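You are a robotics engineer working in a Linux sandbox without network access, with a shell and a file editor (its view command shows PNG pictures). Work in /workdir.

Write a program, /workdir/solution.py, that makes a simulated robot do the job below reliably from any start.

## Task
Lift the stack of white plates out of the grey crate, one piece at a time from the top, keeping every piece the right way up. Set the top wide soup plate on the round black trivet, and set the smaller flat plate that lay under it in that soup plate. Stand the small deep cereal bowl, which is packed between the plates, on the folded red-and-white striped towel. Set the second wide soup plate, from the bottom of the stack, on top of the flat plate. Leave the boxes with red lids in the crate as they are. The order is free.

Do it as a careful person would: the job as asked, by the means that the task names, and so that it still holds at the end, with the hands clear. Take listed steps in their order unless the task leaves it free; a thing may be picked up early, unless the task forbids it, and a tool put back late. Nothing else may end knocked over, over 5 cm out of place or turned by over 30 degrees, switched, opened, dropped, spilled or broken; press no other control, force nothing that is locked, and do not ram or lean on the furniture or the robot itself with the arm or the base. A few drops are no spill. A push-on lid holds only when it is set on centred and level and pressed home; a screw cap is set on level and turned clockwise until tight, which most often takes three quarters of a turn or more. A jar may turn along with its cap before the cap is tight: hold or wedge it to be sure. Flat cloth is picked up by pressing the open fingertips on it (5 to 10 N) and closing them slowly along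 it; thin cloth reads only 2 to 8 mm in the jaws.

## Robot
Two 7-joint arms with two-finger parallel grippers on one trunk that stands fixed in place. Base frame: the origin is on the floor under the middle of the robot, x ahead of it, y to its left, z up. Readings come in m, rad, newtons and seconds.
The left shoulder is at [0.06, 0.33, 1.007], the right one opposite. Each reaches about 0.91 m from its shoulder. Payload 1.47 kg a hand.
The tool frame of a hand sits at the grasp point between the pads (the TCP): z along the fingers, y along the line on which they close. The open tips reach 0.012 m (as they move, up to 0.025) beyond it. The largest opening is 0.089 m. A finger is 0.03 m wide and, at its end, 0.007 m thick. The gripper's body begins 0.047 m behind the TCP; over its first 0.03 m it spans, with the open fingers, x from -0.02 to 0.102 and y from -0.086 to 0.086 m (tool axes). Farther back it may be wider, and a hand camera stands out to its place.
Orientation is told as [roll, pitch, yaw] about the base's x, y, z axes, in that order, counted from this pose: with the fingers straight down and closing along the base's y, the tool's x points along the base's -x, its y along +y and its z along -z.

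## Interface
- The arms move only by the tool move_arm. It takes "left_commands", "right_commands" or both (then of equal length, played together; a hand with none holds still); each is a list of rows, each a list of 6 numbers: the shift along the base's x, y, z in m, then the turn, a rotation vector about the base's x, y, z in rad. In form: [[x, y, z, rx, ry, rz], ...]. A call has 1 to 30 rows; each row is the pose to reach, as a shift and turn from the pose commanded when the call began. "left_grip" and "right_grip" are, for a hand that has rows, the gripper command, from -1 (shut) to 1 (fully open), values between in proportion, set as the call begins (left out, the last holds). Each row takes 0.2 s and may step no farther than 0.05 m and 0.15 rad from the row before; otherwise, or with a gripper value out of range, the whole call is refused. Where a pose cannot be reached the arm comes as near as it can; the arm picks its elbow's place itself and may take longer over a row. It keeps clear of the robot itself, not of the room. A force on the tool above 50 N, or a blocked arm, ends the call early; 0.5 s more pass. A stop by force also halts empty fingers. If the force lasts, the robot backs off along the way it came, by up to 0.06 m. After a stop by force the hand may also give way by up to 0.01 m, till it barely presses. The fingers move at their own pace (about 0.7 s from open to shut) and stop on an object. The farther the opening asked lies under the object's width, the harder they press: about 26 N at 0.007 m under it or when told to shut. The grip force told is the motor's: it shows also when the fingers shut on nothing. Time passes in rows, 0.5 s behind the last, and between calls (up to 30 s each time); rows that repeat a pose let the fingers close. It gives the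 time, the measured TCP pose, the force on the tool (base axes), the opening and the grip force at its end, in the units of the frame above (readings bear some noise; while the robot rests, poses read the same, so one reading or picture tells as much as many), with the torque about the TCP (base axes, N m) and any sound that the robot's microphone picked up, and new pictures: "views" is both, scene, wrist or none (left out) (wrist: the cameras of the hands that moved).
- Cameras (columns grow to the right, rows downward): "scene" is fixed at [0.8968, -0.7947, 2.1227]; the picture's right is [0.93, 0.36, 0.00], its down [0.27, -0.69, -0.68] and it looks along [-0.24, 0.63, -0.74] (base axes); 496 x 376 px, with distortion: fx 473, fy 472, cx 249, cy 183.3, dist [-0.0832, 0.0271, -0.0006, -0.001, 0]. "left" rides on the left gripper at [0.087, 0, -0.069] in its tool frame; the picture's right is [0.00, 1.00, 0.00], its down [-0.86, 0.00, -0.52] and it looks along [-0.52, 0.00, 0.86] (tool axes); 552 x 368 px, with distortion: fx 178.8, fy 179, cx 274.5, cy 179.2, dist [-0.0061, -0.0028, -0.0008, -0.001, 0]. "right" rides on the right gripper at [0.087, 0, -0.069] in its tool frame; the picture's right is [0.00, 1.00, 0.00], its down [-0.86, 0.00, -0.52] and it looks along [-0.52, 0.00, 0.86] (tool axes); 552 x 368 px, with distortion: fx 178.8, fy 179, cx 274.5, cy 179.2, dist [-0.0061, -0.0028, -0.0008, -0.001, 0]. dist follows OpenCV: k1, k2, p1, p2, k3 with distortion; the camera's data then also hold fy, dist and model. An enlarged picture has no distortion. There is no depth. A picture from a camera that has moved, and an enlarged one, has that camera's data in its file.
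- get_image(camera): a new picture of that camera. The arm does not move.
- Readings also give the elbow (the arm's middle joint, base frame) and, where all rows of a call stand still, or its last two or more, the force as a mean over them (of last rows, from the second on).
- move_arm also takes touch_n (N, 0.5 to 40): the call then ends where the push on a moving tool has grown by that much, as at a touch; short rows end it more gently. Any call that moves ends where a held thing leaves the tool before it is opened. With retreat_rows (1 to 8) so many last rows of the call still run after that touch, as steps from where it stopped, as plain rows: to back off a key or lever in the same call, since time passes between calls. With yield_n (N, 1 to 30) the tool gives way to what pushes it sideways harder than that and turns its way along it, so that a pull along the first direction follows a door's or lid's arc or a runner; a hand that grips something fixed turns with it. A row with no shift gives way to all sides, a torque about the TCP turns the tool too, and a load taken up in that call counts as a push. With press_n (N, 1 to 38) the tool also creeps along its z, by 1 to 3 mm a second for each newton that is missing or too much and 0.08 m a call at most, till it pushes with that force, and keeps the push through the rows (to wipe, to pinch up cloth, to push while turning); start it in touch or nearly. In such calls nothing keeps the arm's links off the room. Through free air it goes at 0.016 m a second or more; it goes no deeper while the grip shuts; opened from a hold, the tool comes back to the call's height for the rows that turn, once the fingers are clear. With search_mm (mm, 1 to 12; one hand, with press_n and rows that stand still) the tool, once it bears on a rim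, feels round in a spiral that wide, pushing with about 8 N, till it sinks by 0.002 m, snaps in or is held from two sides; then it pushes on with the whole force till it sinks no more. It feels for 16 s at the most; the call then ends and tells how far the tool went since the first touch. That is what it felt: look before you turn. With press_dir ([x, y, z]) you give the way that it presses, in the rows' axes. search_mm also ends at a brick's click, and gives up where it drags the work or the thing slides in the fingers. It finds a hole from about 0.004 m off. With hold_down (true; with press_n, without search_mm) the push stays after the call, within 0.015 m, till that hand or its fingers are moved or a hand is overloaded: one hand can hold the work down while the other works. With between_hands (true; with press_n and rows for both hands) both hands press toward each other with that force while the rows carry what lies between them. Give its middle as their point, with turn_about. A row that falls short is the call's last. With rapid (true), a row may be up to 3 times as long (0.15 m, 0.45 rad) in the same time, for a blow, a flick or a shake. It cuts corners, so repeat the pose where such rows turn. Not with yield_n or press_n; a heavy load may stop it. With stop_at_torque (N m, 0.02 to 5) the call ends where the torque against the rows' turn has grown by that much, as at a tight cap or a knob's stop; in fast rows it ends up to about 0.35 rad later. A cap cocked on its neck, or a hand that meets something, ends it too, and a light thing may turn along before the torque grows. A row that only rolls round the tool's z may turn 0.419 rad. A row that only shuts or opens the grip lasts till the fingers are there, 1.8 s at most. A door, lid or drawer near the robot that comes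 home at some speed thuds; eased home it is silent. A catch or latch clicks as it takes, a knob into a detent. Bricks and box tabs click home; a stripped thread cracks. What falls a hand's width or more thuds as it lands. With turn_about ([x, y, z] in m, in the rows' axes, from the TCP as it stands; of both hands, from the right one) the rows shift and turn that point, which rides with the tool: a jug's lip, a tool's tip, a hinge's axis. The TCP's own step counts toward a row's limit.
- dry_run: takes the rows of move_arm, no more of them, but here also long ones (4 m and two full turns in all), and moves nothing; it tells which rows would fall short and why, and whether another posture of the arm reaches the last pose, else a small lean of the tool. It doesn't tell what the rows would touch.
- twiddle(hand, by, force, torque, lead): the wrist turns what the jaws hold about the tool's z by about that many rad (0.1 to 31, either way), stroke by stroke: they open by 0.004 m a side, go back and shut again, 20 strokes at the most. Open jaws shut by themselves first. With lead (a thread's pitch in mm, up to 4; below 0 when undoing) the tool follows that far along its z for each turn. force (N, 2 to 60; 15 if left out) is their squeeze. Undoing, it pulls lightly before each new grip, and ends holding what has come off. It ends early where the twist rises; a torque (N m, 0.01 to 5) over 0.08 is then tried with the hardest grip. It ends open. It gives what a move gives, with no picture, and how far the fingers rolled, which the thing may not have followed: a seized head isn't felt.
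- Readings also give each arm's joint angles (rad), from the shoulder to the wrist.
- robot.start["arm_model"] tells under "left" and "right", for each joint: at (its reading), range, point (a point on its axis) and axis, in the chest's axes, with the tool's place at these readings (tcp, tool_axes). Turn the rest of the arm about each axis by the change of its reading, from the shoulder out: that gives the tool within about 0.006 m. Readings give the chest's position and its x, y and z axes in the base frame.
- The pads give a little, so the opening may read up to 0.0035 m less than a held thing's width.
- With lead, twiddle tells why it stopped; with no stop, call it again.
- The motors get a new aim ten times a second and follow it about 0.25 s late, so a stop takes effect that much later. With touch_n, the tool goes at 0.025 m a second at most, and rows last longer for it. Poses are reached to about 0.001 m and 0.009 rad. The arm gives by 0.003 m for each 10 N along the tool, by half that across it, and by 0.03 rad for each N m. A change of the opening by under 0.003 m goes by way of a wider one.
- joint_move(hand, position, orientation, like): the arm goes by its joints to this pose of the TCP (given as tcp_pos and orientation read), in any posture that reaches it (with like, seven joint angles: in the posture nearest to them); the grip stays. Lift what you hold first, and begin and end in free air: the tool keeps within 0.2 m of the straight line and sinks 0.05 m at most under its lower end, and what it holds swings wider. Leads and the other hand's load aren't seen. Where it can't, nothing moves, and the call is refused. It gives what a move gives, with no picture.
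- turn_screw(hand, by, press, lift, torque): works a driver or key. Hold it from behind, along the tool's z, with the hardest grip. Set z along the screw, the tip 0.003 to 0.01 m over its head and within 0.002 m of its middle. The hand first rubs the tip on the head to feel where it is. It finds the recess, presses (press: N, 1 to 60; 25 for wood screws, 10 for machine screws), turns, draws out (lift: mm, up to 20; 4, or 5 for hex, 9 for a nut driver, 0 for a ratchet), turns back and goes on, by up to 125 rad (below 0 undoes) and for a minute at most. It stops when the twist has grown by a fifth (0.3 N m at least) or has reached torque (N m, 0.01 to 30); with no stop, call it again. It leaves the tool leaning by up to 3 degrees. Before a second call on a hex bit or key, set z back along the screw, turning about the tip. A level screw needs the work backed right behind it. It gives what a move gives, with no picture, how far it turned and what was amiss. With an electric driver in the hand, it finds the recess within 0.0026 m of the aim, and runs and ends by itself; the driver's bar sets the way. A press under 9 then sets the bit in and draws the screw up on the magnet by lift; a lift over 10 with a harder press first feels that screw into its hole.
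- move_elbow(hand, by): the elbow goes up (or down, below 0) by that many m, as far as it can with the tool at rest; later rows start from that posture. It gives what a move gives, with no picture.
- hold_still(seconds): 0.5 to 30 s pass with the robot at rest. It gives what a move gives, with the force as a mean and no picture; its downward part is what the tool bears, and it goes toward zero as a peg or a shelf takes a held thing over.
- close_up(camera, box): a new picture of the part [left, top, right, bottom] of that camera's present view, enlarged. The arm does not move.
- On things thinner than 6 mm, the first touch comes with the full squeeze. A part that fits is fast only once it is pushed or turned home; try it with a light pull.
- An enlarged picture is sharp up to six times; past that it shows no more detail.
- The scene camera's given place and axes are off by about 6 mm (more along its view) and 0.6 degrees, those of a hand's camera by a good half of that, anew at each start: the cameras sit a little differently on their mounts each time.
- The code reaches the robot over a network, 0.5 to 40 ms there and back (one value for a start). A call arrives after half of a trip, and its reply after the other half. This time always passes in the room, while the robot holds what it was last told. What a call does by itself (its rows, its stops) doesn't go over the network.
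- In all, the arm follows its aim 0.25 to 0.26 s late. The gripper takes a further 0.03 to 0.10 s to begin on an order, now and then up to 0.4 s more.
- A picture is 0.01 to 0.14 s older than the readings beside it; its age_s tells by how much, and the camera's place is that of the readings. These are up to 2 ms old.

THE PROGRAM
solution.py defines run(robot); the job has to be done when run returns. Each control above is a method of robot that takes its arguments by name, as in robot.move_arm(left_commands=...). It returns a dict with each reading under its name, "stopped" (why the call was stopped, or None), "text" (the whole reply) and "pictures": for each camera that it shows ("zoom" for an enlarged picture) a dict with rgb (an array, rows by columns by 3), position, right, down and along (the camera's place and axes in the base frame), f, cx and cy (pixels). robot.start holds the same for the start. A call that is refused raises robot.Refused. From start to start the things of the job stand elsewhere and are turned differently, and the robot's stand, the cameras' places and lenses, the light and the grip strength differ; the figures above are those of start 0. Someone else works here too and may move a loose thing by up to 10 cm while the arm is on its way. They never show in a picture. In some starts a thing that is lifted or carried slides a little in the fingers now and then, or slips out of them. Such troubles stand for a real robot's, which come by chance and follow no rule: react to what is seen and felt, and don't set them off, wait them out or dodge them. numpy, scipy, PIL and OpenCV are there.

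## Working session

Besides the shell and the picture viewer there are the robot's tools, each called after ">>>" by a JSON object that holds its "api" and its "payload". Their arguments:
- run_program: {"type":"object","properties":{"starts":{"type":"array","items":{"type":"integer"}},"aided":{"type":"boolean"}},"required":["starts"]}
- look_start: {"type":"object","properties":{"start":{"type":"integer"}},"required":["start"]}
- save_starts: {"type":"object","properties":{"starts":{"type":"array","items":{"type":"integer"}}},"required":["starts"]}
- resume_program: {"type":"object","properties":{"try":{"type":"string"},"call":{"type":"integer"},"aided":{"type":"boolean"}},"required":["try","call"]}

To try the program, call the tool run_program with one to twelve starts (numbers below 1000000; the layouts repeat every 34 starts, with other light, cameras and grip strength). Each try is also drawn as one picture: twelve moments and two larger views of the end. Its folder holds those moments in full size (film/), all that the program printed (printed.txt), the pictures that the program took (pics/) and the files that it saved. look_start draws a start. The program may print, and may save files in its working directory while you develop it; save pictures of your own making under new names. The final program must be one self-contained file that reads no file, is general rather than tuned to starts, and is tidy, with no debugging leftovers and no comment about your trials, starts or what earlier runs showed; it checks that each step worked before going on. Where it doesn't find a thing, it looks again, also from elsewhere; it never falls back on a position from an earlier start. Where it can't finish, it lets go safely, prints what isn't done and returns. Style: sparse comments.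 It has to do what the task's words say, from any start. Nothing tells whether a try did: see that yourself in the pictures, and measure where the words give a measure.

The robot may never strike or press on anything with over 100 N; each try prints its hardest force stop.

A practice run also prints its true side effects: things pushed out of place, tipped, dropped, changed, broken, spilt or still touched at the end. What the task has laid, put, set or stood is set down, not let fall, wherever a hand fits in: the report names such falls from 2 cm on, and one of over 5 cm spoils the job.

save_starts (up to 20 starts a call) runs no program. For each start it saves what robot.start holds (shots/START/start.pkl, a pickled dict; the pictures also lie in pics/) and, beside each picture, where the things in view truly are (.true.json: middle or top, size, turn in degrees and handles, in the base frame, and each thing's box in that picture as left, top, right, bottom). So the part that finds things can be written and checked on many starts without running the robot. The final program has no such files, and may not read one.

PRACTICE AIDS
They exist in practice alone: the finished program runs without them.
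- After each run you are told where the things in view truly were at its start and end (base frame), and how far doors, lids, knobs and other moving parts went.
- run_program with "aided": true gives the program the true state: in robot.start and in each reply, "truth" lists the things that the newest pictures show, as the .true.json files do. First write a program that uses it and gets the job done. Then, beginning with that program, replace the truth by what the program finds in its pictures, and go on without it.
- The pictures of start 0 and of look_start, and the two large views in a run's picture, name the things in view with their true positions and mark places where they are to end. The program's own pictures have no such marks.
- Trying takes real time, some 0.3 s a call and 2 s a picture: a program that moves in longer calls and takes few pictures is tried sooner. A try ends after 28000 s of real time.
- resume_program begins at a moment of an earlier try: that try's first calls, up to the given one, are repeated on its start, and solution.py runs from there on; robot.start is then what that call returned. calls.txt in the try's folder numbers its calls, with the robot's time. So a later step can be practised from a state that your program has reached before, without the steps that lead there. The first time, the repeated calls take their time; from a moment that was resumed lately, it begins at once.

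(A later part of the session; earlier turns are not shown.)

>>> {"api": "run_program", "payload": {"starts": [422,423,424,425,426,427,428,429,430,431,432,433], "aided": true}}

```text
start 422: the program ran to its end; ended at 275 s after 214 calls; force stops 0; side effects: none; picture: runs/050_start422/film.png
truly, at the start (base frame, m): striped soup bowl middle [0.809, -0.075, 1.188], turned 0.0 degrees; trivet middle [0.898, 0.23, 0.919], turned 164.0 degrees; side plate middle [0.8, -0.08, 1.168], turned 0.0 degrees; cereal bowl middle [0.8, -0.08, 1.129], turned 0.0 degrees; folded tea towel middle [0.65, 0.268, 0.918], turned -62.0 degrees; striped soup bowl middle [0.8, -0.08, 1.113], turned 0.0 degrees
truly, at the end (base frame, m): striped soup bowl middle [0.904, 0.228, 0.952], turned -26.0 degrees; trivet middle [0.898, 0.23, 0.919], turned 164.0 degrees; side plate middle [0.902, 0.229, 0.949], turned 15.0 degrees; cereal bowl middle [0.651, 0.267, 0.961], turned 10.0 degrees; folded tea towel middle [0.65, 0.268, 0.918], turned -62.0 degrees; striped soup bowl middle [0.905, 0.229, 0.969], turned 24.0 degrees
truly, parts that move: top sink unit drawer slides from 0 (shut) to 475 (open) mm: 0 at the start, 0 to 0 on the way, 0 at the end; second sink unit drawer slides from 0 (shut) to 475 (open) mm: 0 at the start, 0 to 0 on the way, 0 at the end

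start 423: the program ran to its end; ended at 269 s after 213 calls; force stops 0; side effects: none; picture: runs/050_start423/film.png
truly, at the start (base frame, m): striped soup bowl middle [0.759, -0.075, 1.188], turned 0.0 degrees; trivet middle [0.824, 0.249, 0.919], turned -96.0 degrees; side plate middle [0.75, -0.08, 1.168], turned 0.0 degrees; cereal bowl middle [0.75, -0.08, 1.129], turned 0.0 degrees; folded tea towel middle [0.596, 0.254, 0.918], turned -110.0 degrees; striped soup bowl middle [0.75, -0.08, 1.113], turned 0.0 degrees
truly, at the end (base frame, m): striped soup bowl middle [0.827, 0.252, 0.952], turned -23.0 degrees; trivet middle [0.824, 0.249, 0.919], turned -96.0 degrees; side plate middle [0.818, 0.257, 0.949], turned 16.0 degrees; cereal bowl middle [0.592, 0.253, 0.961], turned 25.0 degrees; folded tea towel middle [0.596, 0.254, 0.918], turned -110.0 degrees; striped soup bowl middle [0.827, 0.254, 0.969], turned 43.0 degrees
truly, parts that move: top sink unit drawer slides from 0 (shut) to 475 (open) mm: 0 at the start, 0 to 0 on the way, 0 at the end; second sink unit drawer slides from 0 (shut) to 475 (open) mm: 0 at the start, 0 to 0 on the way, 0 at the end

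start 424: the program ran to its end; ended at 278 s after 213 calls; force stops 0; side effects: none; picture: runs/050_start424/film.png
truly, at the start (base frame, m): striped soup bowl middle [0.759, -0.175, 1.188], turned 0.0 degrees; trivet middle [0.858, 0.19, 0.919], turned 18.0 degrees; side plate middle [0.75, -0.18, 1.168], turned 0.0 degrees; cereal bowl middle [0.75, -0.18, 1.129], turned 0.0 degrees; folded tea towel middle [0.632, 0.184, 0.918], turned 2.0 degrees; striped soup bowl middle [0.75, -0.18, 1.113], turned 0.0 degrees
truly, at the end (base frame, m): striped soup bowl middle [0.859, 0.183, 0.952], turned -24.0 degrees; trivet middle [0.858, 0.19, 0.919], turned 18.0 degrees; side plate middle [0.86, 0.186, 0.949], turned 17.0 degrees; cereal bowl middle [0.634, 0.186, 0.961], turned 30.0 degrees; folded tea towel middle [0.632, 0.184, 0.918], turned 2.0 degrees; striped soup bowl middle [0.858, 0.184, 0.969], turned 34.0 degrees
truly, parts that move: top sink unit drawer slides from 0 (shut) to 475 (open) mm: 0 at the start, 0 to 0 on the way, 0 at the end; second sink unit drawer slides from 0 (shut) to 475 (open) mm: 0 at the start, 0 to 0 on the way, 0 at the end

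start 425: the program ran to its end; ended at 278 s after 213 calls; force stops 0; side effects: none; picture: runs/050_start425/film.png
truly, at the start (base frame, m): striped soup bowl middle [0.759, -0.075, 1.188], turned 0.0 degrees; trivet middle [0.86, 0.202, 0.919], turned 83.0 degrees; side plate middle [0.75, -0.08, 1.168], turned 0.0 degrees; cereal bowl middle [0.75, -0.08, 1.129], turned 0.0 degrees; folded tea towel middle [0.615, 0.22, 0.918], turned -173.0 degrees; striped soup bowl middle [0.75, -0.08, 1.113], turned 0.0 degrees
truly, at the end (base frame, m): striped soup bowl middle [0.859, 0.205, 0.952], turned -27.0 degrees; trivet middle [0.86, 0.202, 0.919], turned 83.0 degrees; side plate middle [0.857, 0.206, 0.949], turned 13.0 degrees; cereal bowl middle [0.618, 0.22, 0.961], turned 11.0 degrees; folded tea towel middle [0.615, 0.22, 0.918], turned -173.0 degrees; striped soup bowl middle [0.861, 0.204, 0.969], turned 41.0 degrees
truly, parts that move: top sink unit drawer slides from 0 (shut) to 475 (open) mm: 0 at the start, 0 to 0 on the way, 0 at the end; second sink unit drawer slides from 0 (shut) to 475 (open) mm: 0 at the start, 0 to 0 on the way, 0 at the end

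start 426: the program ran to its end; ended at 322 s after 245 calls; force stops 0; side effects: none; picture: runs/050_start426/film.png
truly, at the start (base frame, m): striped soup bowl middle [0.759, -0.125, 1.188], turned 0.0 degrees; trivet middle [0.863, 0.149, 0.919], turned -73.0 degrees; side plate middle [0.75, -0.13, 1.168], turned 0.0 degrees; cereal bowl middle [0.75, -0.13, 1.129], turned 0.0 degrees; folded tea towel middle [0.614, 0.231, 0.918], turned 15.0 degrees; striped soup bowl middle [0.75, -0.13, 1.113], turned 0.0 degrees
truly, at the end (base frame, m): striped soup bowl middle [0.867, 0.151, 0.952], turned -26.0 degrees; trivet middle [0.863, 0.149, 0.919], turned -73.0 degrees; side plate middle [0.863, 0.157, 0.949], turned 11.0 degrees; cereal bowl middle [0.62, 0.237, 0.961], turned 26.0 degrees; folded tea towel middle [0.614, 0.231, 0.918], turned 15.0 degrees; striped soup bowl middle [0.866, 0.152, 0.969], turned 33.0 degrees
truly, parts that move: top sink unit drawer slides from 0 (shut) to 475 (open) mm: 0 at the start, 0 to 0 on the way, 0 at the end; second sink unit drawer slides from 0 (shut) to 475 (open) mm: 0 at the start, 0 to 0 on the way, 0 at the end

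start 427: the program ran to its end; ended at 335 s after 247 calls; force stops 0; side effects: none; picture: runs/050_start427/film.png
truly, at the start (base frame, m): striped soup bowl middle [0.759, -0.075, 1.188], turned 0.0 degrees; trivet middle [0.831, 0.223, 0.919], turned -160.0 degrees; side plate middle [0.75, -0.08, 1.168], turned 0.0 degrees; cereal bowl middle [0.75, -0.08, 1.129], turned 0.0 degrees; folded tea towel middle [0.606, 0.185, 0.918], turned 93.0 degrees; striped soup bowl middle [0.75, -0.08, 1.113], turned 0.0 degrees
truly, at the end (base frame, m): striped soup bowl middle [0.834, 0.22, 0.952], turned -25.0 degrees; trivet middle [0.831, 0.223, 0.919], turned -160.0 degrees; side plate middle [0.828, 0.224, 0.949], turned 14.0 degrees; cereal bowl middle [0.606, 0.187, 0.961], turned 5.0 degrees; folded tea towel middle [0.606, 0.185, 0.918], turned 93.0 degrees; striped soup bowl middle [0.835, 0.22, 0.969], turned 42.0 degrees
truly, parts that move: top sink unit drawer slides from 0 (shut) to 475 (open) mm: 0 at the start, 0 to 0 on the way, 0 at the end; second sink unit drawer slides from 0 (shut) to 475 (open) mm: 0 at the start, 0 to 0 on the way, 0 at the end

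start 428: the program ran to its end; ended at 280 s after 213 calls; force stops 0; side effects: none; picture: runs/050_start428/film.png
truly, at the start (base frame, m): striped soup bowl middle [0.759, -0.175, 1.188], turned 0.0 degrees; trivet middle [0.874, 0.133, 0.919], turned -87.0 degrees; side plate middle [0.75, -0.18, 1.168], turned 0.0 degrees; cereal bowl middle [0.75, -0.18, 1.129], turned 0.0 degrees; folded tea towel middle [0.6, 0.121, 0.918], turned -67.0 degrees; striped soup bowl middle [0.75, -0.18, 1.113], turned 0.0 degrees
truly, at the end (base frame, m): striped soup bowl middle [0.873, 0.13, 0.952], turned -28.0 degrees; trivet middle [0.874, 0.133, 0.919], turned -87.0 degrees; side plate middle [0.872, 0.132, 0.949], turned 12.0 degrees; cereal bowl middle [0.6, 0.12, 0.961], turned 29.0 degrees; folded tea towel middle [0.6, 0.121, 0.918], turned -67.0 degrees; striped soup bowl middle [0.87, 0.131, 0.969], turned 31.0 degrees
truly, parts that move: top sink unit drawer slides from 0 (shut) to 475 (open) mm: 0 at the start, 0 to 0 on the way, 0 at the end; second sink unit drawer slides from 0 (shut) to 475 (open) mm: 0 at the start, 0 to 0 on the way, 0 at the end

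start 429: the program ran to its end; ended at 276 s after 213 calls; force stops 0; side effects: none; picture: runs/050_start429/film.png
truly, at the start (base frame, m): striped soup bowl middle [0.809, -0.125, 1.188], turned 0.0 degrees; trivet middle [0.893, 0.218, 0.919], turned -9.0 degrees; side plate middle [0.8, -0.13, 1.168], turned 0.0 degrees; cereal bowl middle [0.8, -0.13, 1.129], turned 0.0 degrees; folded tea towel middle [0.66, 0.246, 0.918], turned 100.0 degrees; striped soup bowl middle [0.8, -0.13, 1.113], turned 0.0 degrees
truly, at the end (base frame, m): striped soup bowl middle [0.889, 0.219, 0.952], turned -22.0 degrees; trivet middle [0.893, 0.218, 0.919], turned -9.0 degrees; side plate middle [0.885, 0.224, 0.949], turned 15.0 degrees; cereal bowl middle [0.66, 0.247, 0.961], turned 16.0 degrees; folded tea towel middle [0.66, 0.246, 0.918], turned 100.0 degrees; striped soup bowl middle [0.887, 0.217, 0.969], turned 23.0 degrees
truly, parts that move: top sink unit drawer slides from 0 (shut) to 475 (open) mm: 0 at the start, 0 to 0 on the way, 0 at the end; second sink unit drawer slides from 0 (shut) to 475 (open) mm: 0 at the start, 0 to 0 on the way, 0 at the end

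start 430: the program ran to its end; ended at 278 s after 213 calls; force stops 0; side effects: none; picture: runs/050_start430/film.png
truly, at the start (base frame, m): striped soup bowl middle [0.759, -0.125, 1.188], turned 0.0 degrees; trivet middle [0.809, 0.228, 0.919], turned 91.0 degrees; side plate middle [0.75, -0.13, 1.168], turned 0.0 degrees; cereal bowl middle [0.75, -0.13, 1.129], turned 0.0 degrees; folded tea towel middle [0.597, 0.224, 0.918], turned -101.0 degrees; striped soup bowl middle [0.75, -0.13, 1.113], turned 0.0 degrees
truly, at the end (base frame, m): striped soup bowl middle [0.813, 0.228, 0.952], turned -23.0 degrees; trivet middle [0.809, 0.228, 0.919], turned 91.0 degrees; side plate middle [0.805, 0.235, 0.949], turned 15.0 degrees; cereal bowl middle [0.597, 0.223, 0.961], turned 35.0 degrees; folded tea towel middle [0.597, 0.224, 0.918], turned -101.0 degrees; striped soup bowl middle [0.814, 0.231, 0.969], turned 41.0 degrees
truly, parts that move: top sink unit drawer slides from 0 (shut) to 475 (open) mm: 0 at the start, 0 to 0 on the way, 0 at the end; second sink unit drawer slides from 0 (shut) to 475 (open) mm: 0 at the start, 0 to 0 on the way, 0 at the end

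start 431: the program ran to its end; ended at 274 s after 213 calls; force stops 0; side effects: none; picture: runs/050_start431/film.png
truly, at the start (base frame, m): striped soup bowl middle [0.709, -0.075, 1.188], turned 0.0 degrees; trivet middle [0.833, 0.227, 0.919], turned 87.0 degrees; side plate middle [0.7, -0.08, 1.168], turned 0.0 degrees; cereal bowl middle [0.7, -0.08, 1.129], turned 0.0 degrees; folded tea towel middle [0.608, 0.283, 0.918], turned -31.0 degrees; striped soup bowl middle [0.7, -0.08, 1.113], turned 0.0 degrees
truly, at the end (base frame, m): striped soup bowl middle [0.836, 0.223, 0.952], turned -24.0 degrees; trivet middle [0.833, 0.227, 0.919], turned 87.0 degrees; side plate middle [0.836, 0.224, 0.949], turned 14.0 degrees; cereal bowl middle [0.611, 0.279, 0.961], turned -9.0 degrees; folded tea towel middle [0.608, 0.283, 0.918], turned -31.0 degrees; striped soup bowl middle [0.833, 0.225, 0.969], turned 30.0 degrees
truly, parts that move: top sink unit drawer slides from 0 (shut) to 475 (open) mm: 0 at the start, 0 to 0 on the way, 0 at the end; second sink unit drawer slides from 0 (shut) to 475 (open) mm: 0 at the start, 0 to 0 on the way, 0 at the end; tap spout turns from 0 (shut) to 60 (open) degrees: 0 at the start, 0 to 0 on the way, 0 at the end

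start 432: the program ran to its end; ended at 275 s after 216 calls; force stops 0; side effects: none; picture: runs/050_start432/film.png
truly, at the start (base frame, m): striped soup bowl middle [0.759, -0.125, 1.188], turned 0.0 degrees; trivet middle [0.849, 0.216, 0.919], turned -127.0 degrees; side plate middle [0.75, -0.13, 1.168], turned 0.0 degrees; cereal bowl middle [0.75, -0.13, 1.129], turned 0.0 degrees; folded tea towel middle [0.615, 0.2, 0.918], turned 0.0 degrees; striped soup bowl middle [0.75, -0.13, 1.113], turned 0.0 degrees
truly, at the end (base frame, m): striped soup bowl middle [0.849, 0.214, 0.952], turned -24.0 degrees; trivet middle [0.849, 0.216, 0.919], turned -127.0 degrees; side plate middle [0.843, 0.221, 0.949], turned 14.0 degrees; cereal bowl middle [0.625, 0.202, 0.961], turned 31.0 degrees; folded tea towel middle [0.615, 0.2, 0.918], turned 0.0 degrees; striped soup bowl middle [0.852, 0.216, 0.969], turned 41.0 degrees
truly, parts that move: top sink unit drawer slides from 0 (shut) to 475 (open) mm: 0 at the start, 0 to 0 on the way, 0 at the end; second sink unit drawer slides from 0 (shut) to 475 (open) mm: 0 at the start, 0 to 0 on the way, 0 at the end

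start 433: the program ran to its end; ended at 277 s after 216 calls; force stops 0; side effects: none; picture: runs/050_start433/film.png
truly, at the start (base frame, m): striped soup bowl middle [0.759, -0.125, 1.188], turned 0.0 degrees; trivet middle [0.88, 0.182, 0.919], turned -81.0 degrees; side plate middle [0.75, -0.13, 1.168], turned 0.0 degrees; cereal bowl middle [0.75, -0.13, 1.129], turned 0.0 degrees; folded tea towel middle [0.62, 0.151, 0.918], turned 157.0 degrees; striped soup bowl middle [0.75, -0.13, 1.113], turned 0.0 degrees
truly, at the end (base frame, m): striped soup bowl middle [0.887, 0.171, 0.952], turned -25.0 degrees; trivet middle [0.88, 0.182, 0.919], turned -81.0 degrees; side plate middle [0.887, 0.173, 0.949], turned 12.0 degrees; cereal bowl middle [0.624, 0.153, 0.961], turned 15.0 degrees; folded tea towel middle [0.621, 0.151, 0.918], turned 157.0 degrees; striped soup bowl middle [0.888, 0.175, 0.969], turned 38.0 degrees
truly, parts that move: top sink unit drawer slides from 0 (shut) to 475 (open) mm: 0 at the start, 0 to 0 on the way, 0 at the end; second sink unit drawer slides from 0 (shut) to 475 (open) mm: 0 at the start, 0 to 0 on the way, 0 at the end
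```

```bash
cd /workdir && python3 summ.py 050 | cut -c1-400; python3 /tmp/slides.py 050 0.004
```

```text
050_start422 top  6/t0 flat  2/t1 last  1/t1 bowl  1/t0 | 41-41-41-41 38-38-38-38 32-32-32-32 41-41-41-41 | 
050_start423 top  4/t0 flat 10/t4 last  2/t4 bowl  4/t0 | 41-34-34-28 39-39-39-39 37-37-37-37 41-41-36-36 | 
050_start424 top  7/t0 flat  3/t1 last  1/t1 bowl  3/t0 | 41-41-41-41 39-39-39-39 37-37-37-37v9 41-41-41-41 | 
050_start425 top  3/t0 flat  2/t1 last  2/t1 bowl  3/t0 | 32-32-23-23v13 32-32-32-38 38-38-38-38 46-46-46-46 | 
050_start426 top  4/t0 flat  7/t3 last  1/t3 bowl  8/t0 | 46-46-35-35 38-38-38-38 21v11 39-39-39-39 41-41-41-41 | Trying the cereal bowl again: it slid in the fingers. pop snap 
050_start427 top  4/t0 flat  7/t3 last  1/t3 bowl  2/t0 | 41-41-41-41 39-39-44-44 38v12-14v21 36-36-36-36 41-41-41-34 | Trying the cereal bowl again: it slid in the fingers. pop snap 
050_start428 top  3/t0 flat  2/t1 last  3/t1 bowl  1/t0 | 35-35-35-40 38-38-38-38 32-32-32-32 41-41-41-41 | pop, pop snap, snap 
050_start429 top  4/t0 flat  6/t3 last  3/t3 bowl  1/t0 | 41-35-35-35 40-40-40-40 32-32-32-32 41-41-41-41 | pop snap 
050_start430 top  4/t0 flat 11/t4 last  3/t4 bowl  1/t0 | 41-41-41-32 37-37-42-42 38-38-38-38 41-41-41-41 | pop, pop snap, snap 
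050_start431 top  5/t0 flat  1/t1 last  4/t1 bowl  5/t0 | 41-41-41-41 37-37-44-44 37-37-37-37 41-41-41-41 | 
050_start432 top  2/t0 flat  9/t4 last  4/t4 bowl 10/t0 | 41-41-36-36 38-38-43-43 39-39-39v12-39v12 41-41-41-35 | 
050_start433 top 13/t0 flat  2/t1 last  4/t1 bowl  4/t0 | 41-41-41-41 38-38-44-44 38v13-38v14-38v14-38v14 41-41-41-41 | pop, pop snap, snap 
050_start423 41 st 114/t1 119/t22 123/t22 124/t1 
050_start425 41 st 117/t1 116/t22 129/t21 129/t4 
050_start426 41 st 114/t1 115/t22 121/t22 121/t1 
050_start427 32 ce 75/t6 91/t11 
050_start430 41 st 117/t2 117/t23 117/t22 123/t1 
```

>>> {"api": "run_program", "payload": {"starts": [434,435,436,437,438,439,440,441,442,443,415,330], "aided": true}}

```text
start 434: the program ran to its end; ended at 280 s after 216 calls; force stops 0; side effects: none; picture: runs/051_start434/film.png
truly, at the start (base frame, m): striped soup bowl middle [0.709, -0.125, 1.188], turned 0.0 degrees; trivet middle [0.815, 0.246, 0.919], turned -175.0 degrees; side plate middle [0.7, -0.13, 1.168], turned 0.0 degrees; cereal bowl middle [0.7, -0.13, 1.129], turned 0.0 degrees; folded tea towel middle [0.553, 0.181, 0.918], turned 96.0 degrees; striped soup bowl middle [0.7, -0.13, 1.113], turned 0.0 degrees
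truly, at the end (base frame, m): striped soup bowl middle [0.816, 0.235, 0.952], turned -22.0 degrees; trivet middle [0.815, 0.246, 0.919], turned -175.0 degrees; side plate middle [0.815, 0.236, 0.949], turned 17.0 degrees; cereal bowl middle [0.556, 0.181, 0.961], turned 29.0 degrees; folded tea towel middle [0.553, 0.181, 0.918], turned 96.0 degrees; striped soup bowl middle [0.817, 0.235, 0.969], turned 45.0 degrees; oblong box lid middle [0.7, -0.13, 1.081], turned 0.0 degrees
truly, parts that move: top sink unit drawer slides from 0 (shut) to 475 (open) mm: 0 at the start, 0 to 0 on the way, 0 at the end; second sink unit drawer slides from 0 (shut) to 475 (open) mm: 0 at the start, 0 to 0 on the way, 0 at the end

start 435: the program ran to its end; ended at 297 s after 214 calls; force stops 0; side effects: none; picture: runs/051_start435/film.png
truly, at the start (base frame, m): striped soup bowl middle [0.809, -0.075, 1.188], turned 0.0 degrees; trivet middle [0.901, 0.234, 0.919], turned -96.0 degrees; side plate middle [0.8, -0.08, 1.168], turned 0.0 degrees; cereal bowl middle [0.8, -0.08, 1.129], turned 0.0 degrees; folded tea towel middle [0.667, 0.177, 0.918], turned -96.0 degrees; striped soup bowl middle [0.8, -0.08, 1.113], turned 0.0 degrees
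truly, at the end (base frame, m): striped soup bowl middle [0.898, 0.24, 0.952], turned -26.0 degrees; trivet middle [0.901, 0.234, 0.919], turned -96.0 degrees; side plate middle [0.894, 0.241, 0.949], turned 15.0 degrees; cereal bowl middle [0.662, 0.177, 0.961], turned 6.0 degrees; folded tea towel middle [0.667, 0.177, 0.918], turned -96.0 degrees; striped soup bowl middle [0.893, 0.24, 0.969], turned 29.0 degrees
truly, parts that move: top sink unit drawer slides from 0 (shut) to 475 (open) mm: 0 at the start, 0 to 0 on the way, 0 at the end; second sink unit drawer slides from 0 (shut) to 475 (open) mm: 0 at the start, 0 to 0 on the way, 0 at the end

start 436: the program ran to its end; ended at 289 s after 214 calls; force stops 0; side effects: none; picture: runs/051_start436/film.png
truly, at the start (base frame, m): striped soup bowl middle [0.759, -0.075, 1.188], turned 0.0 degrees; trivet middle [0.857, 0.246, 0.919], turned -52.0 degrees; side plate middle [0.75, -0.08, 1.168], turned 0.0 degrees; cereal bowl middle [0.75, -0.08, 1.129], turned 0.0 degrees; folded tea towel middle [0.61, 0.31, 0.918], turned 85.0 degrees; striped soup bowl middle [0.75, -0.08, 1.113], turned 0.0 degrees
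truly, at the end (base frame, m): striped soup bowl middle [0.858, 0.247, 0.952], turned -23.0 degrees; trivet middle [0.857, 0.246, 0.919], turned -52.0 degrees; side plate middle [0.856, 0.248, 0.949], turned 16.0 degrees; cereal bowl middle [0.611, 0.31, 0.961], turned 5.0 degrees; folded tea towel middle [0.61, 0.31, 0.918], turned 85.0 degrees; striped soup bowl middle [0.856, 0.249, 0.969], turned 35.0 degrees
truly, parts that move: top sink unit drawer slides from 0 (shut) to 475 (open) mm: 0 at the start, 0 to 0 on the way, 0 at the end; second sink unit drawer slides from 0 (shut) to 475 (open) mm: 0 at the start, 0 to 0 on the way, 0 at the end

start 437: the program ran to its end; ended at 287 s after 213 calls; force stops 0; side effects: none; picture: runs/051_start437/film.png
truly, at the start (base frame, m): striped soup bowl middle [0.709, -0.075, 1.188], turned 0.0 degrees; trivet middle [0.801, 0.221, 0.919], turned 62.0 degrees; side plate middle [0.7, -0.08, 1.168], turned 0.0 degrees; cereal bowl middle [0.7, -0.08, 1.129], turned 0.0 degrees; folded tea towel middle [0.554, 0.285, 0.918], turned -93.0 degrees; striped soup bowl middle [0.7, -0.08, 1.113], turned 0.0 degrees
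truly, at the end (base frame, m): striped soup bowl middle [0.807, 0.217, 0.952], turned -24.0 degrees; trivet middle [0.801, 0.221, 0.919], turned 62.0 degrees; side plate middle [0.803, 0.221, 0.949], turned 14.0 degrees; cereal bowl middle [0.558, 0.285, 0.961], turned 30.0 degrees; folded tea towel middle [0.554, 0.285, 0.918], turned -93.0 degrees; striped soup bowl middle [0.808, 0.219, 0.969], turned 38.0 degrees
truly, parts that move: top sink unit drawer slides from 0 (shut) to 475 (open) mm: 0 at the start, 0 to 0 on the way, 0 at the end; tap spout turns from 0 (shut) to 60 (open) degrees: 0 at the start, 0 to 0 on the way, 0 at the end; second sink unit drawer slides from 0 (shut) to 475 (open) mm: 0 at the start, 0 to 0 on the way, 0 at the end

start 438: the program ran to its end; ended at 293 s after 217 calls; force stops 0; side effects: none; picture: runs/051_start438/film.png
truly, at the start (base frame, m): striped soup bowl middle [0.759, -0.175, 1.188], turned 0.0 degrees; trivet middle [0.874, 0.092, 0.919], turned 10.0 degrees; side plate middle [0.75, -0.18, 1.168], turned 0.0 degrees; cereal bowl middle [0.75, -0.18, 1.129], turned 0.0 degrees; folded tea towel middle [0.625, 0.17, 0.918], turned 174.0 degrees; striped soup bowl middle [0.75, -0.18, 1.113], turned 0.0 degrees
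truly, at the end (base frame, m): striped soup bowl middle [0.876, 0.102, 0.952], turned -28.0 degrees; trivet middle [0.874, 0.092, 0.919], turned 10.0 degrees; side plate middle [0.875, 0.104, 0.949], turned 12.0 degrees; cereal bowl middle [0.629, 0.171, 0.961], turned 30.0 degrees; folded tea towel middle [0.626, 0.17, 0.918], turned 174.0 degrees; striped soup bowl middle [0.875, 0.104, 0.969], turned 32.0 degrees
truly, parts that move: top sink unit drawer slides from 0 (shut) to 475 (open) mm: 0 at the start, 0 to 0 on the way, 0 at the end; second sink unit drawer slides from 0 (shut) to 475 (open) mm: 0 at the start, 0 to 0 on the way, 0 at the end

start 439: the program ran to its end; ended at 283 s after 213 calls; force stops 0; side effects: none; picture: runs/051_start439/film.png
truly, at the start (base frame, m): striped soup bowl middle [0.709, -0.175, 1.188], turned 0.0 degrees; trivet middle [0.814, 0.188, 0.919], turned -75.0 degrees; side plate middle [0.7, -0.18, 1.168], turned 0.0 degrees; cereal bowl middle [0.7, -0.18, 1.129], turned 0.0 degrees; folded tea towel middle [0.563, 0.1, 0.918], turned -79.0 degrees; striped soup bowl middle [0.7, -0.18, 1.113], turned 0.0 degrees
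truly, at the end (base frame, m): striped soup bowl middle [0.81, 0.186, 0.952], turned -23.0 degrees; trivet middle [0.814, 0.188, 0.919], turned -75.0 degrees; side plate middle [0.81, 0.187, 0.949], turned 17.0 degrees; cereal bowl middle [0.561, 0.1, 0.961], turned 21.0 degrees; folded tea towel middle [0.563, 0.1, 0.918], turned -79.0 degrees; striped soup bowl middle [0.809, 0.186, 0.969], turned 36.0 degrees; oblong box lid middle [0.7, -0.18, 1.081], turned 0.0 degrees; food box middle [0.7, -0.18, 1.051], turned 0.0 degrees
truly, parts that move: top sink unit drawer slides from 0 (shut) to 475 (open) mm: 0 at the start, 0 to 0 on the way, 0 at the end; second sink unit drawer slides from 0 (shut) to 475 (open) mm: 0 at the start, 0 to 0 on the way, 0 at the end

start 440: the program ran to its end; ended at 285 s after 213 calls; force stops 0; side effects: none; picture: runs/051_start440/film.png
truly, at the start (base frame, m): striped soup bowl middle [0.809, -0.175, 1.188], turned 0.0 degrees; trivet middle [0.903, 0.153, 0.919], turned 66.0 degrees; side plate middle [0.8, -0.18, 1.168], turned 0.0 degrees; cereal bowl middle [0.8, -0.18, 1.129], turned 0.0 degrees; folded tea towel middle [0.665, 0.15, 0.918], turned 0.0 degrees; striped soup bowl middle [0.8, -0.18, 1.113], turned 0.0 degrees
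truly, at the end (base frame, m): striped soup bowl middle [0.906, 0.151, 0.952], turned -6.0 degrees; trivet middle [0.903, 0.153, 0.919], turned 66.0 degrees; side plate middle [0.906, 0.152, 0.949], turned 11.0 degrees; cereal bowl middle [0.665, 0.154, 0.961], turned 31.0 degrees; folded tea towel middle [0.665, 0.15, 0.918], turned 0.0 degrees; striped soup bowl middle [0.904, 0.152, 0.969], turned 18.0 degrees
truly, parts that move: top sink unit drawer slides from 0 (shut) to 475 (open) mm: 0 at the start, 0 to 0 on the way, 0 at the end; second sink unit drawer slides from 0 (shut) to 475 (open) mm: 0 at the start, 0 to 0 on the way, 0 at the end

start 441: the program ran to its end; ended at 288 s after 213 calls; force stops 0; side effects: none; picture: runs/051_start441/film.png
truly, at the start (base frame, m): striped soup bowl middle [0.759, -0.175, 1.188], turned 0.0 degrees; trivet middle [0.849, 0.203, 0.919], turned 178.0 degrees; side plate middle [0.75, -0.18, 1.168], turned 0.0 degrees; cereal bowl middle [0.75, -0.18, 1.129], turned 0.0 degrees; folded tea towel middle [0.614, 0.114, 0.918], turned -64.0 degrees; striped soup bowl middle [0.75, -0.18, 1.113], turned 0.0 degrees
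truly, at the end (base frame, m): striped soup bowl middle [0.849, 0.186, 0.952], turned -23.0 degrees; trivet middle [0.849, 0.203, 0.919], turned 178.0 degrees; side plate middle [0.85, 0.187, 0.949], turned 15.0 degrees; cereal bowl middle [0.614, 0.114, 0.961], turned 28.0 degrees; folded tea towel middle [0.614, 0.114, 0.918], turned -64.0 degrees; striped soup bowl middle [0.85, 0.187, 0.969], turned 38.0 degrees
truly, parts that move: top sink unit drawer slides from 0 (shut) to 475 (open) mm: 0 at the start, 0 to 0 on the way, 0 at the end; second sink unit drawer slides from 0 (shut) to 475 (open) mm: 0 at the start, 0 to 0 on the way, 0 at the end

start 442: the program ran to its end; ended at 289 s after 215 calls; force stops 0; side effects: none; picture: runs/051_start442/film.png
truly, at the start (base frame, m): striped soup bowl middle [0.759, -0.125, 1.188], turned 0.0 degrees; trivet middle [0.862, 0.148, 0.919], turned 14.0 degrees; side plate middle [0.75, -0.13, 1.168], turned 0.0 degrees; cereal bowl middle [0.75, -0.13, 1.129], turned 0.0 degrees; folded tea towel middle [0.619, 0.24, 0.918], turned -15.0 degrees; striped soup bowl middle [0.75, -0.13, 1.113], turned 0.0 degrees
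truly, at the end (base frame, m): striped soup bowl middle [0.869, 0.152, 0.952], turned -26.0 degrees; trivet middle [0.862, 0.148, 0.919], turned 14.0 degrees; side plate middle [0.862, 0.161, 0.95], turned 10.0 degrees; cereal bowl middle [0.628, 0.244, 0.961], turned 22.0 degrees; folded tea towel middle [0.619, 0.24, 0.918], turned -15.0 degrees; striped soup bowl middle [0.869, 0.154, 0.969], turned 29.0 degrees
truly, parts that move: top sink unit drawer slides from 0 (shut) to 475 (open) mm: 0 at the start, 0 to 0 on the way, 0 at the end; second sink unit drawer slides from 0 (shut) to 475 (open) mm: 0 at the start, 0 to 0 on the way, 0 at the end

start 443: the program ran to its end; ended at 161 s after 98 calls; force stops 0; side effects: none; picture: runs/051_start443/film.png
truly, at the start (base frame, m): striped soup bowl middle [0.709, -0.075, 1.188], turned 0.0 degrees; trivet middle [0.836, 0.253, 0.919], turned -86.0 degrees; side plate middle [0.7, -0.08, 1.168], turned 0.0 degrees; cereal bowl middle [0.7, -0.08, 1.129], turned 0.0 degrees; folded tea towel middle [0.555, 0.272, 0.918], turned -76.0 degrees; striped soup bowl middle [0.7, -0.08, 1.113], turned 0.0 degrees
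truly, at the end (base frame, m): striped soup bowl middle [0.835, 0.252, 0.952], turned -57.0 degrees; trivet middle [0.836, 0.253, 0.919], turned -86.0 degrees; side plate middle [0.7, -0.08, 1.167], turned 0.0 degrees; cereal bowl middle [0.7, -0.08, 1.129], turned 0.0 degrees; folded tea towel middle [0.555, 0.272, 0.918], turned -76.0 degrees; striped soup bowl middle [0.7, -0.08, 1.113], turned 0.0 degrees; dish soap middle [1.01, 0.28, 1.022], turned -90.0 degrees; top sink unit drawer middle [0.715, 0.089, 0.779], slid to 0.0 (shut 0.0, open 0.475); sponge middle [0.99, 0.11, 0.926]; dish cloth middle [0.793, 0.701, 0.863]; food box middle [0.7, -0.08, 1.051], turned 0.0 degrees; square box lid middle [0.7, -0.08, 1.013], turned 0.0 degrees; oblong box lid middle [0.7, -0.08, 1.08], turned 0.0 degrees; plastic crate middle [0.7, -0.08, 0.995], turned 0.0 degrees; soup box middle [0.7, -0.08, 0.968], turned 0.0 degrees
truly, parts that move: top sink unit drawer slides from 0 (shut) to 475 (open) mm: 0 at the start, 0 to 0 on the way, 0 at the end; second sink unit drawer slides from 0 (shut) to 475 (open) mm: 0 at the start, 0 to 0 on the way, 0 at the end

start 415: the program ran to its end; ended at 288 s after 213 calls; force stops 0; side effects: none; picture: runs/051_start415/film.png
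truly, at the start (base frame, m): striped soup bowl middle [0.809, -0.125, 1.188], turned 0.0 degrees; trivet middle [0.893, 0.206, 0.919], turned -156.0 degrees; side plate middle [0.8, -0.13, 1.168], turned 0.0 degrees; cereal bowl middle [0.8, -0.13, 1.129], turned 0.0 degrees; folded tea towel middle [0.646, 0.146, 0.918], turned 115.0 degrees; striped soup bowl middle [0.8, -0.13, 1.113], turned 0.0 degrees
truly, at the end (base frame, m): striped soup bowl middle [0.895, 0.203, 0.952], turned -24.0 degrees; trivet middle [0.893, 0.206, 0.919], turned -156.0 degrees; side plate middle [0.893, 0.205, 0.949], turned 14.0 degrees; cereal bowl middle [0.644, 0.146, 0.961], turned 24.0 degrees; folded tea towel middle [0.646, 0.146, 0.918], turned 115.0 degrees; striped soup bowl middle [0.893, 0.203, 0.969], turned 26.0 degrees
truly, parts that move: top sink unit drawer slides from 0 (shut) to 475 (open) mm: 0 at the start, 0 to 0 on the way, 0 at the end; second sink unit drawer slides from 0 (shut) to 475 (open) mm: 0 at the start, 0 to 0 on the way, 0 at the end

start 330: the program ran to its end; ended at 328 s after 241 calls; force stops 0; side effects: none; picture: runs/051_start330/film.png
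truly, at the start (base frame, m): striped soup bowl middle [0.759, -0.125, 1.188], turned 0.0 degrees; trivet middle [0.849, 0.216, 0.919], turned -127.0 degrees; side plate middle [0.75, -0.13, 1.168], turned 0.0 degrees; cereal bowl middle [0.75, -0.13, 1.129], turned 0.0 degrees; folded tea towel middle [0.615, 0.2, 0.918], turned 0.0 degrees; striped soup bowl middle [0.75, -0.13, 1.113], turned 0.0 degrees
truly, at the end (base frame, m): striped soup bowl middle [0.854, 0.214, 0.952], turned -24.0 degrees; trivet middle [0.849, 0.216, 0.919], turned -127.0 degrees; side plate middle [0.854, 0.214, 0.949], turned 15.0 degrees; cereal bowl middle [0.62, 0.201, 0.961], turned 29.0 degrees; folded tea towel middle [0.615, 0.2, 0.918], turned 0.0 degrees; striped soup bowl middle [0.855, 0.216, 0.969], turned 41.0 degrees
truly, parts that move: top sink unit drawer slides from 0 (shut) to 475 (open) mm: 0 at the start, 0 to 0 on the way, 0 at the end; second sink unit drawer slides from 0 (shut) to 475 (open) mm: 0 at the start, 0 to 0 on the way, 0 at the end
```

```bash
cd /workdir && python3 summ.py 051 | cut -c1-400; python3 /tmp/slides.py 051 0.004
```

```text
051_start330 top  5/t0 flat  0/t0 last  2/t0 bowl  5/t0 | 41-32v88 41-41-41-41 41-41-41-41 32-37v9-37v12-37v13 41-41-41-41 | Trying the top soup plate again: it slid in the fingers. pop, pop snap, snap 
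051_start415 top  4/t0 flat  3/t1 last  2/t1 bowl  2/t0 | 41-41-34-34 35-35-35-35 36-36-36-36 41-41-41-41 | pop snap 
051_start434 top 11/t0 flat  1/t1 last  1/t1 bowl  3/t0 | 41-41-41-41 39-39-39-39 39v12-39v11-39v13-39v11 41-41-41-41 | 
051_start435 top  7/t0 flat  4/t2 last  5/t2 bowl  5/t0 | 33-33-33-33 39-39-33-40 32-32-32-32 41-41-41-37 | Trying the flat plate again: the left arm falls short. pop snap 
051_start436 top  1/t0 flat  2/t1 last  3/t1 bowl  1/t0 | 41-41-41-41 37-37-37v9-37 32-32-32-32 46-46-39-39 | 
051_start437 top  7/t0 flat  6/t3 last  2/t3 bowl  4/t0 | 41-41-37-37 38-38-38-38 32-32-32-32 41-41-41-41 | 
051_start438 top 10/t0 flat  2/t1 last  2/t1 bowl  3/t0 | 41-41-41-41 38-38-38-38 40v9-40v9-40v11-40 41-41-41-41 | pop snap 
051_start439 top  4/t0 flat  1/t1 last  1/t1 bowl  2/t0 | 36-36-36-36 38-38-38-38 32-32-32-32 41-45-45-45 | 
051_start440 top  4/t0 flat  1/t1 last  2/t1 bowl  4/t0 | 41-41-41-41 43-43-43-43 32-32-32-32 41-41-41-41 | 
051_start441 top 17/t0 flat  1/t0 last  1/t0 bowl  0/t0 | 41-41-41-41 40-40-40-40 32-32-32-32 41-41-41-41 | 
051_start442 top  8/t0 flat 11/t5 last  2/t5 bowl 10/t0 | 41-41-41-41 39-39-39-39 38-38-38-38v12 41-41-41-41 | 
051_start443 top 360/t0 flat  0/t0 last 353/t12 bowl 381/t0 | 41-41 41-41-41-41 | Trying the top soup plate again: the left arm was stopped: stopped in row 10 (left hand): the arm was blocked; the commanded pose is now the measured one. Trying the top soup plate again: the left arm falls short. Trying the top soup plate again: the left arm falls short. Trying the top soup plate again: the left arm
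051_start330 41 st 118/t1 135/t14 
051_start415 41 st 114/t2 114/t22 121/t22 121/t1 
051_start437 41 st 115/t1 114/t23 119/t22 120/t1 
```

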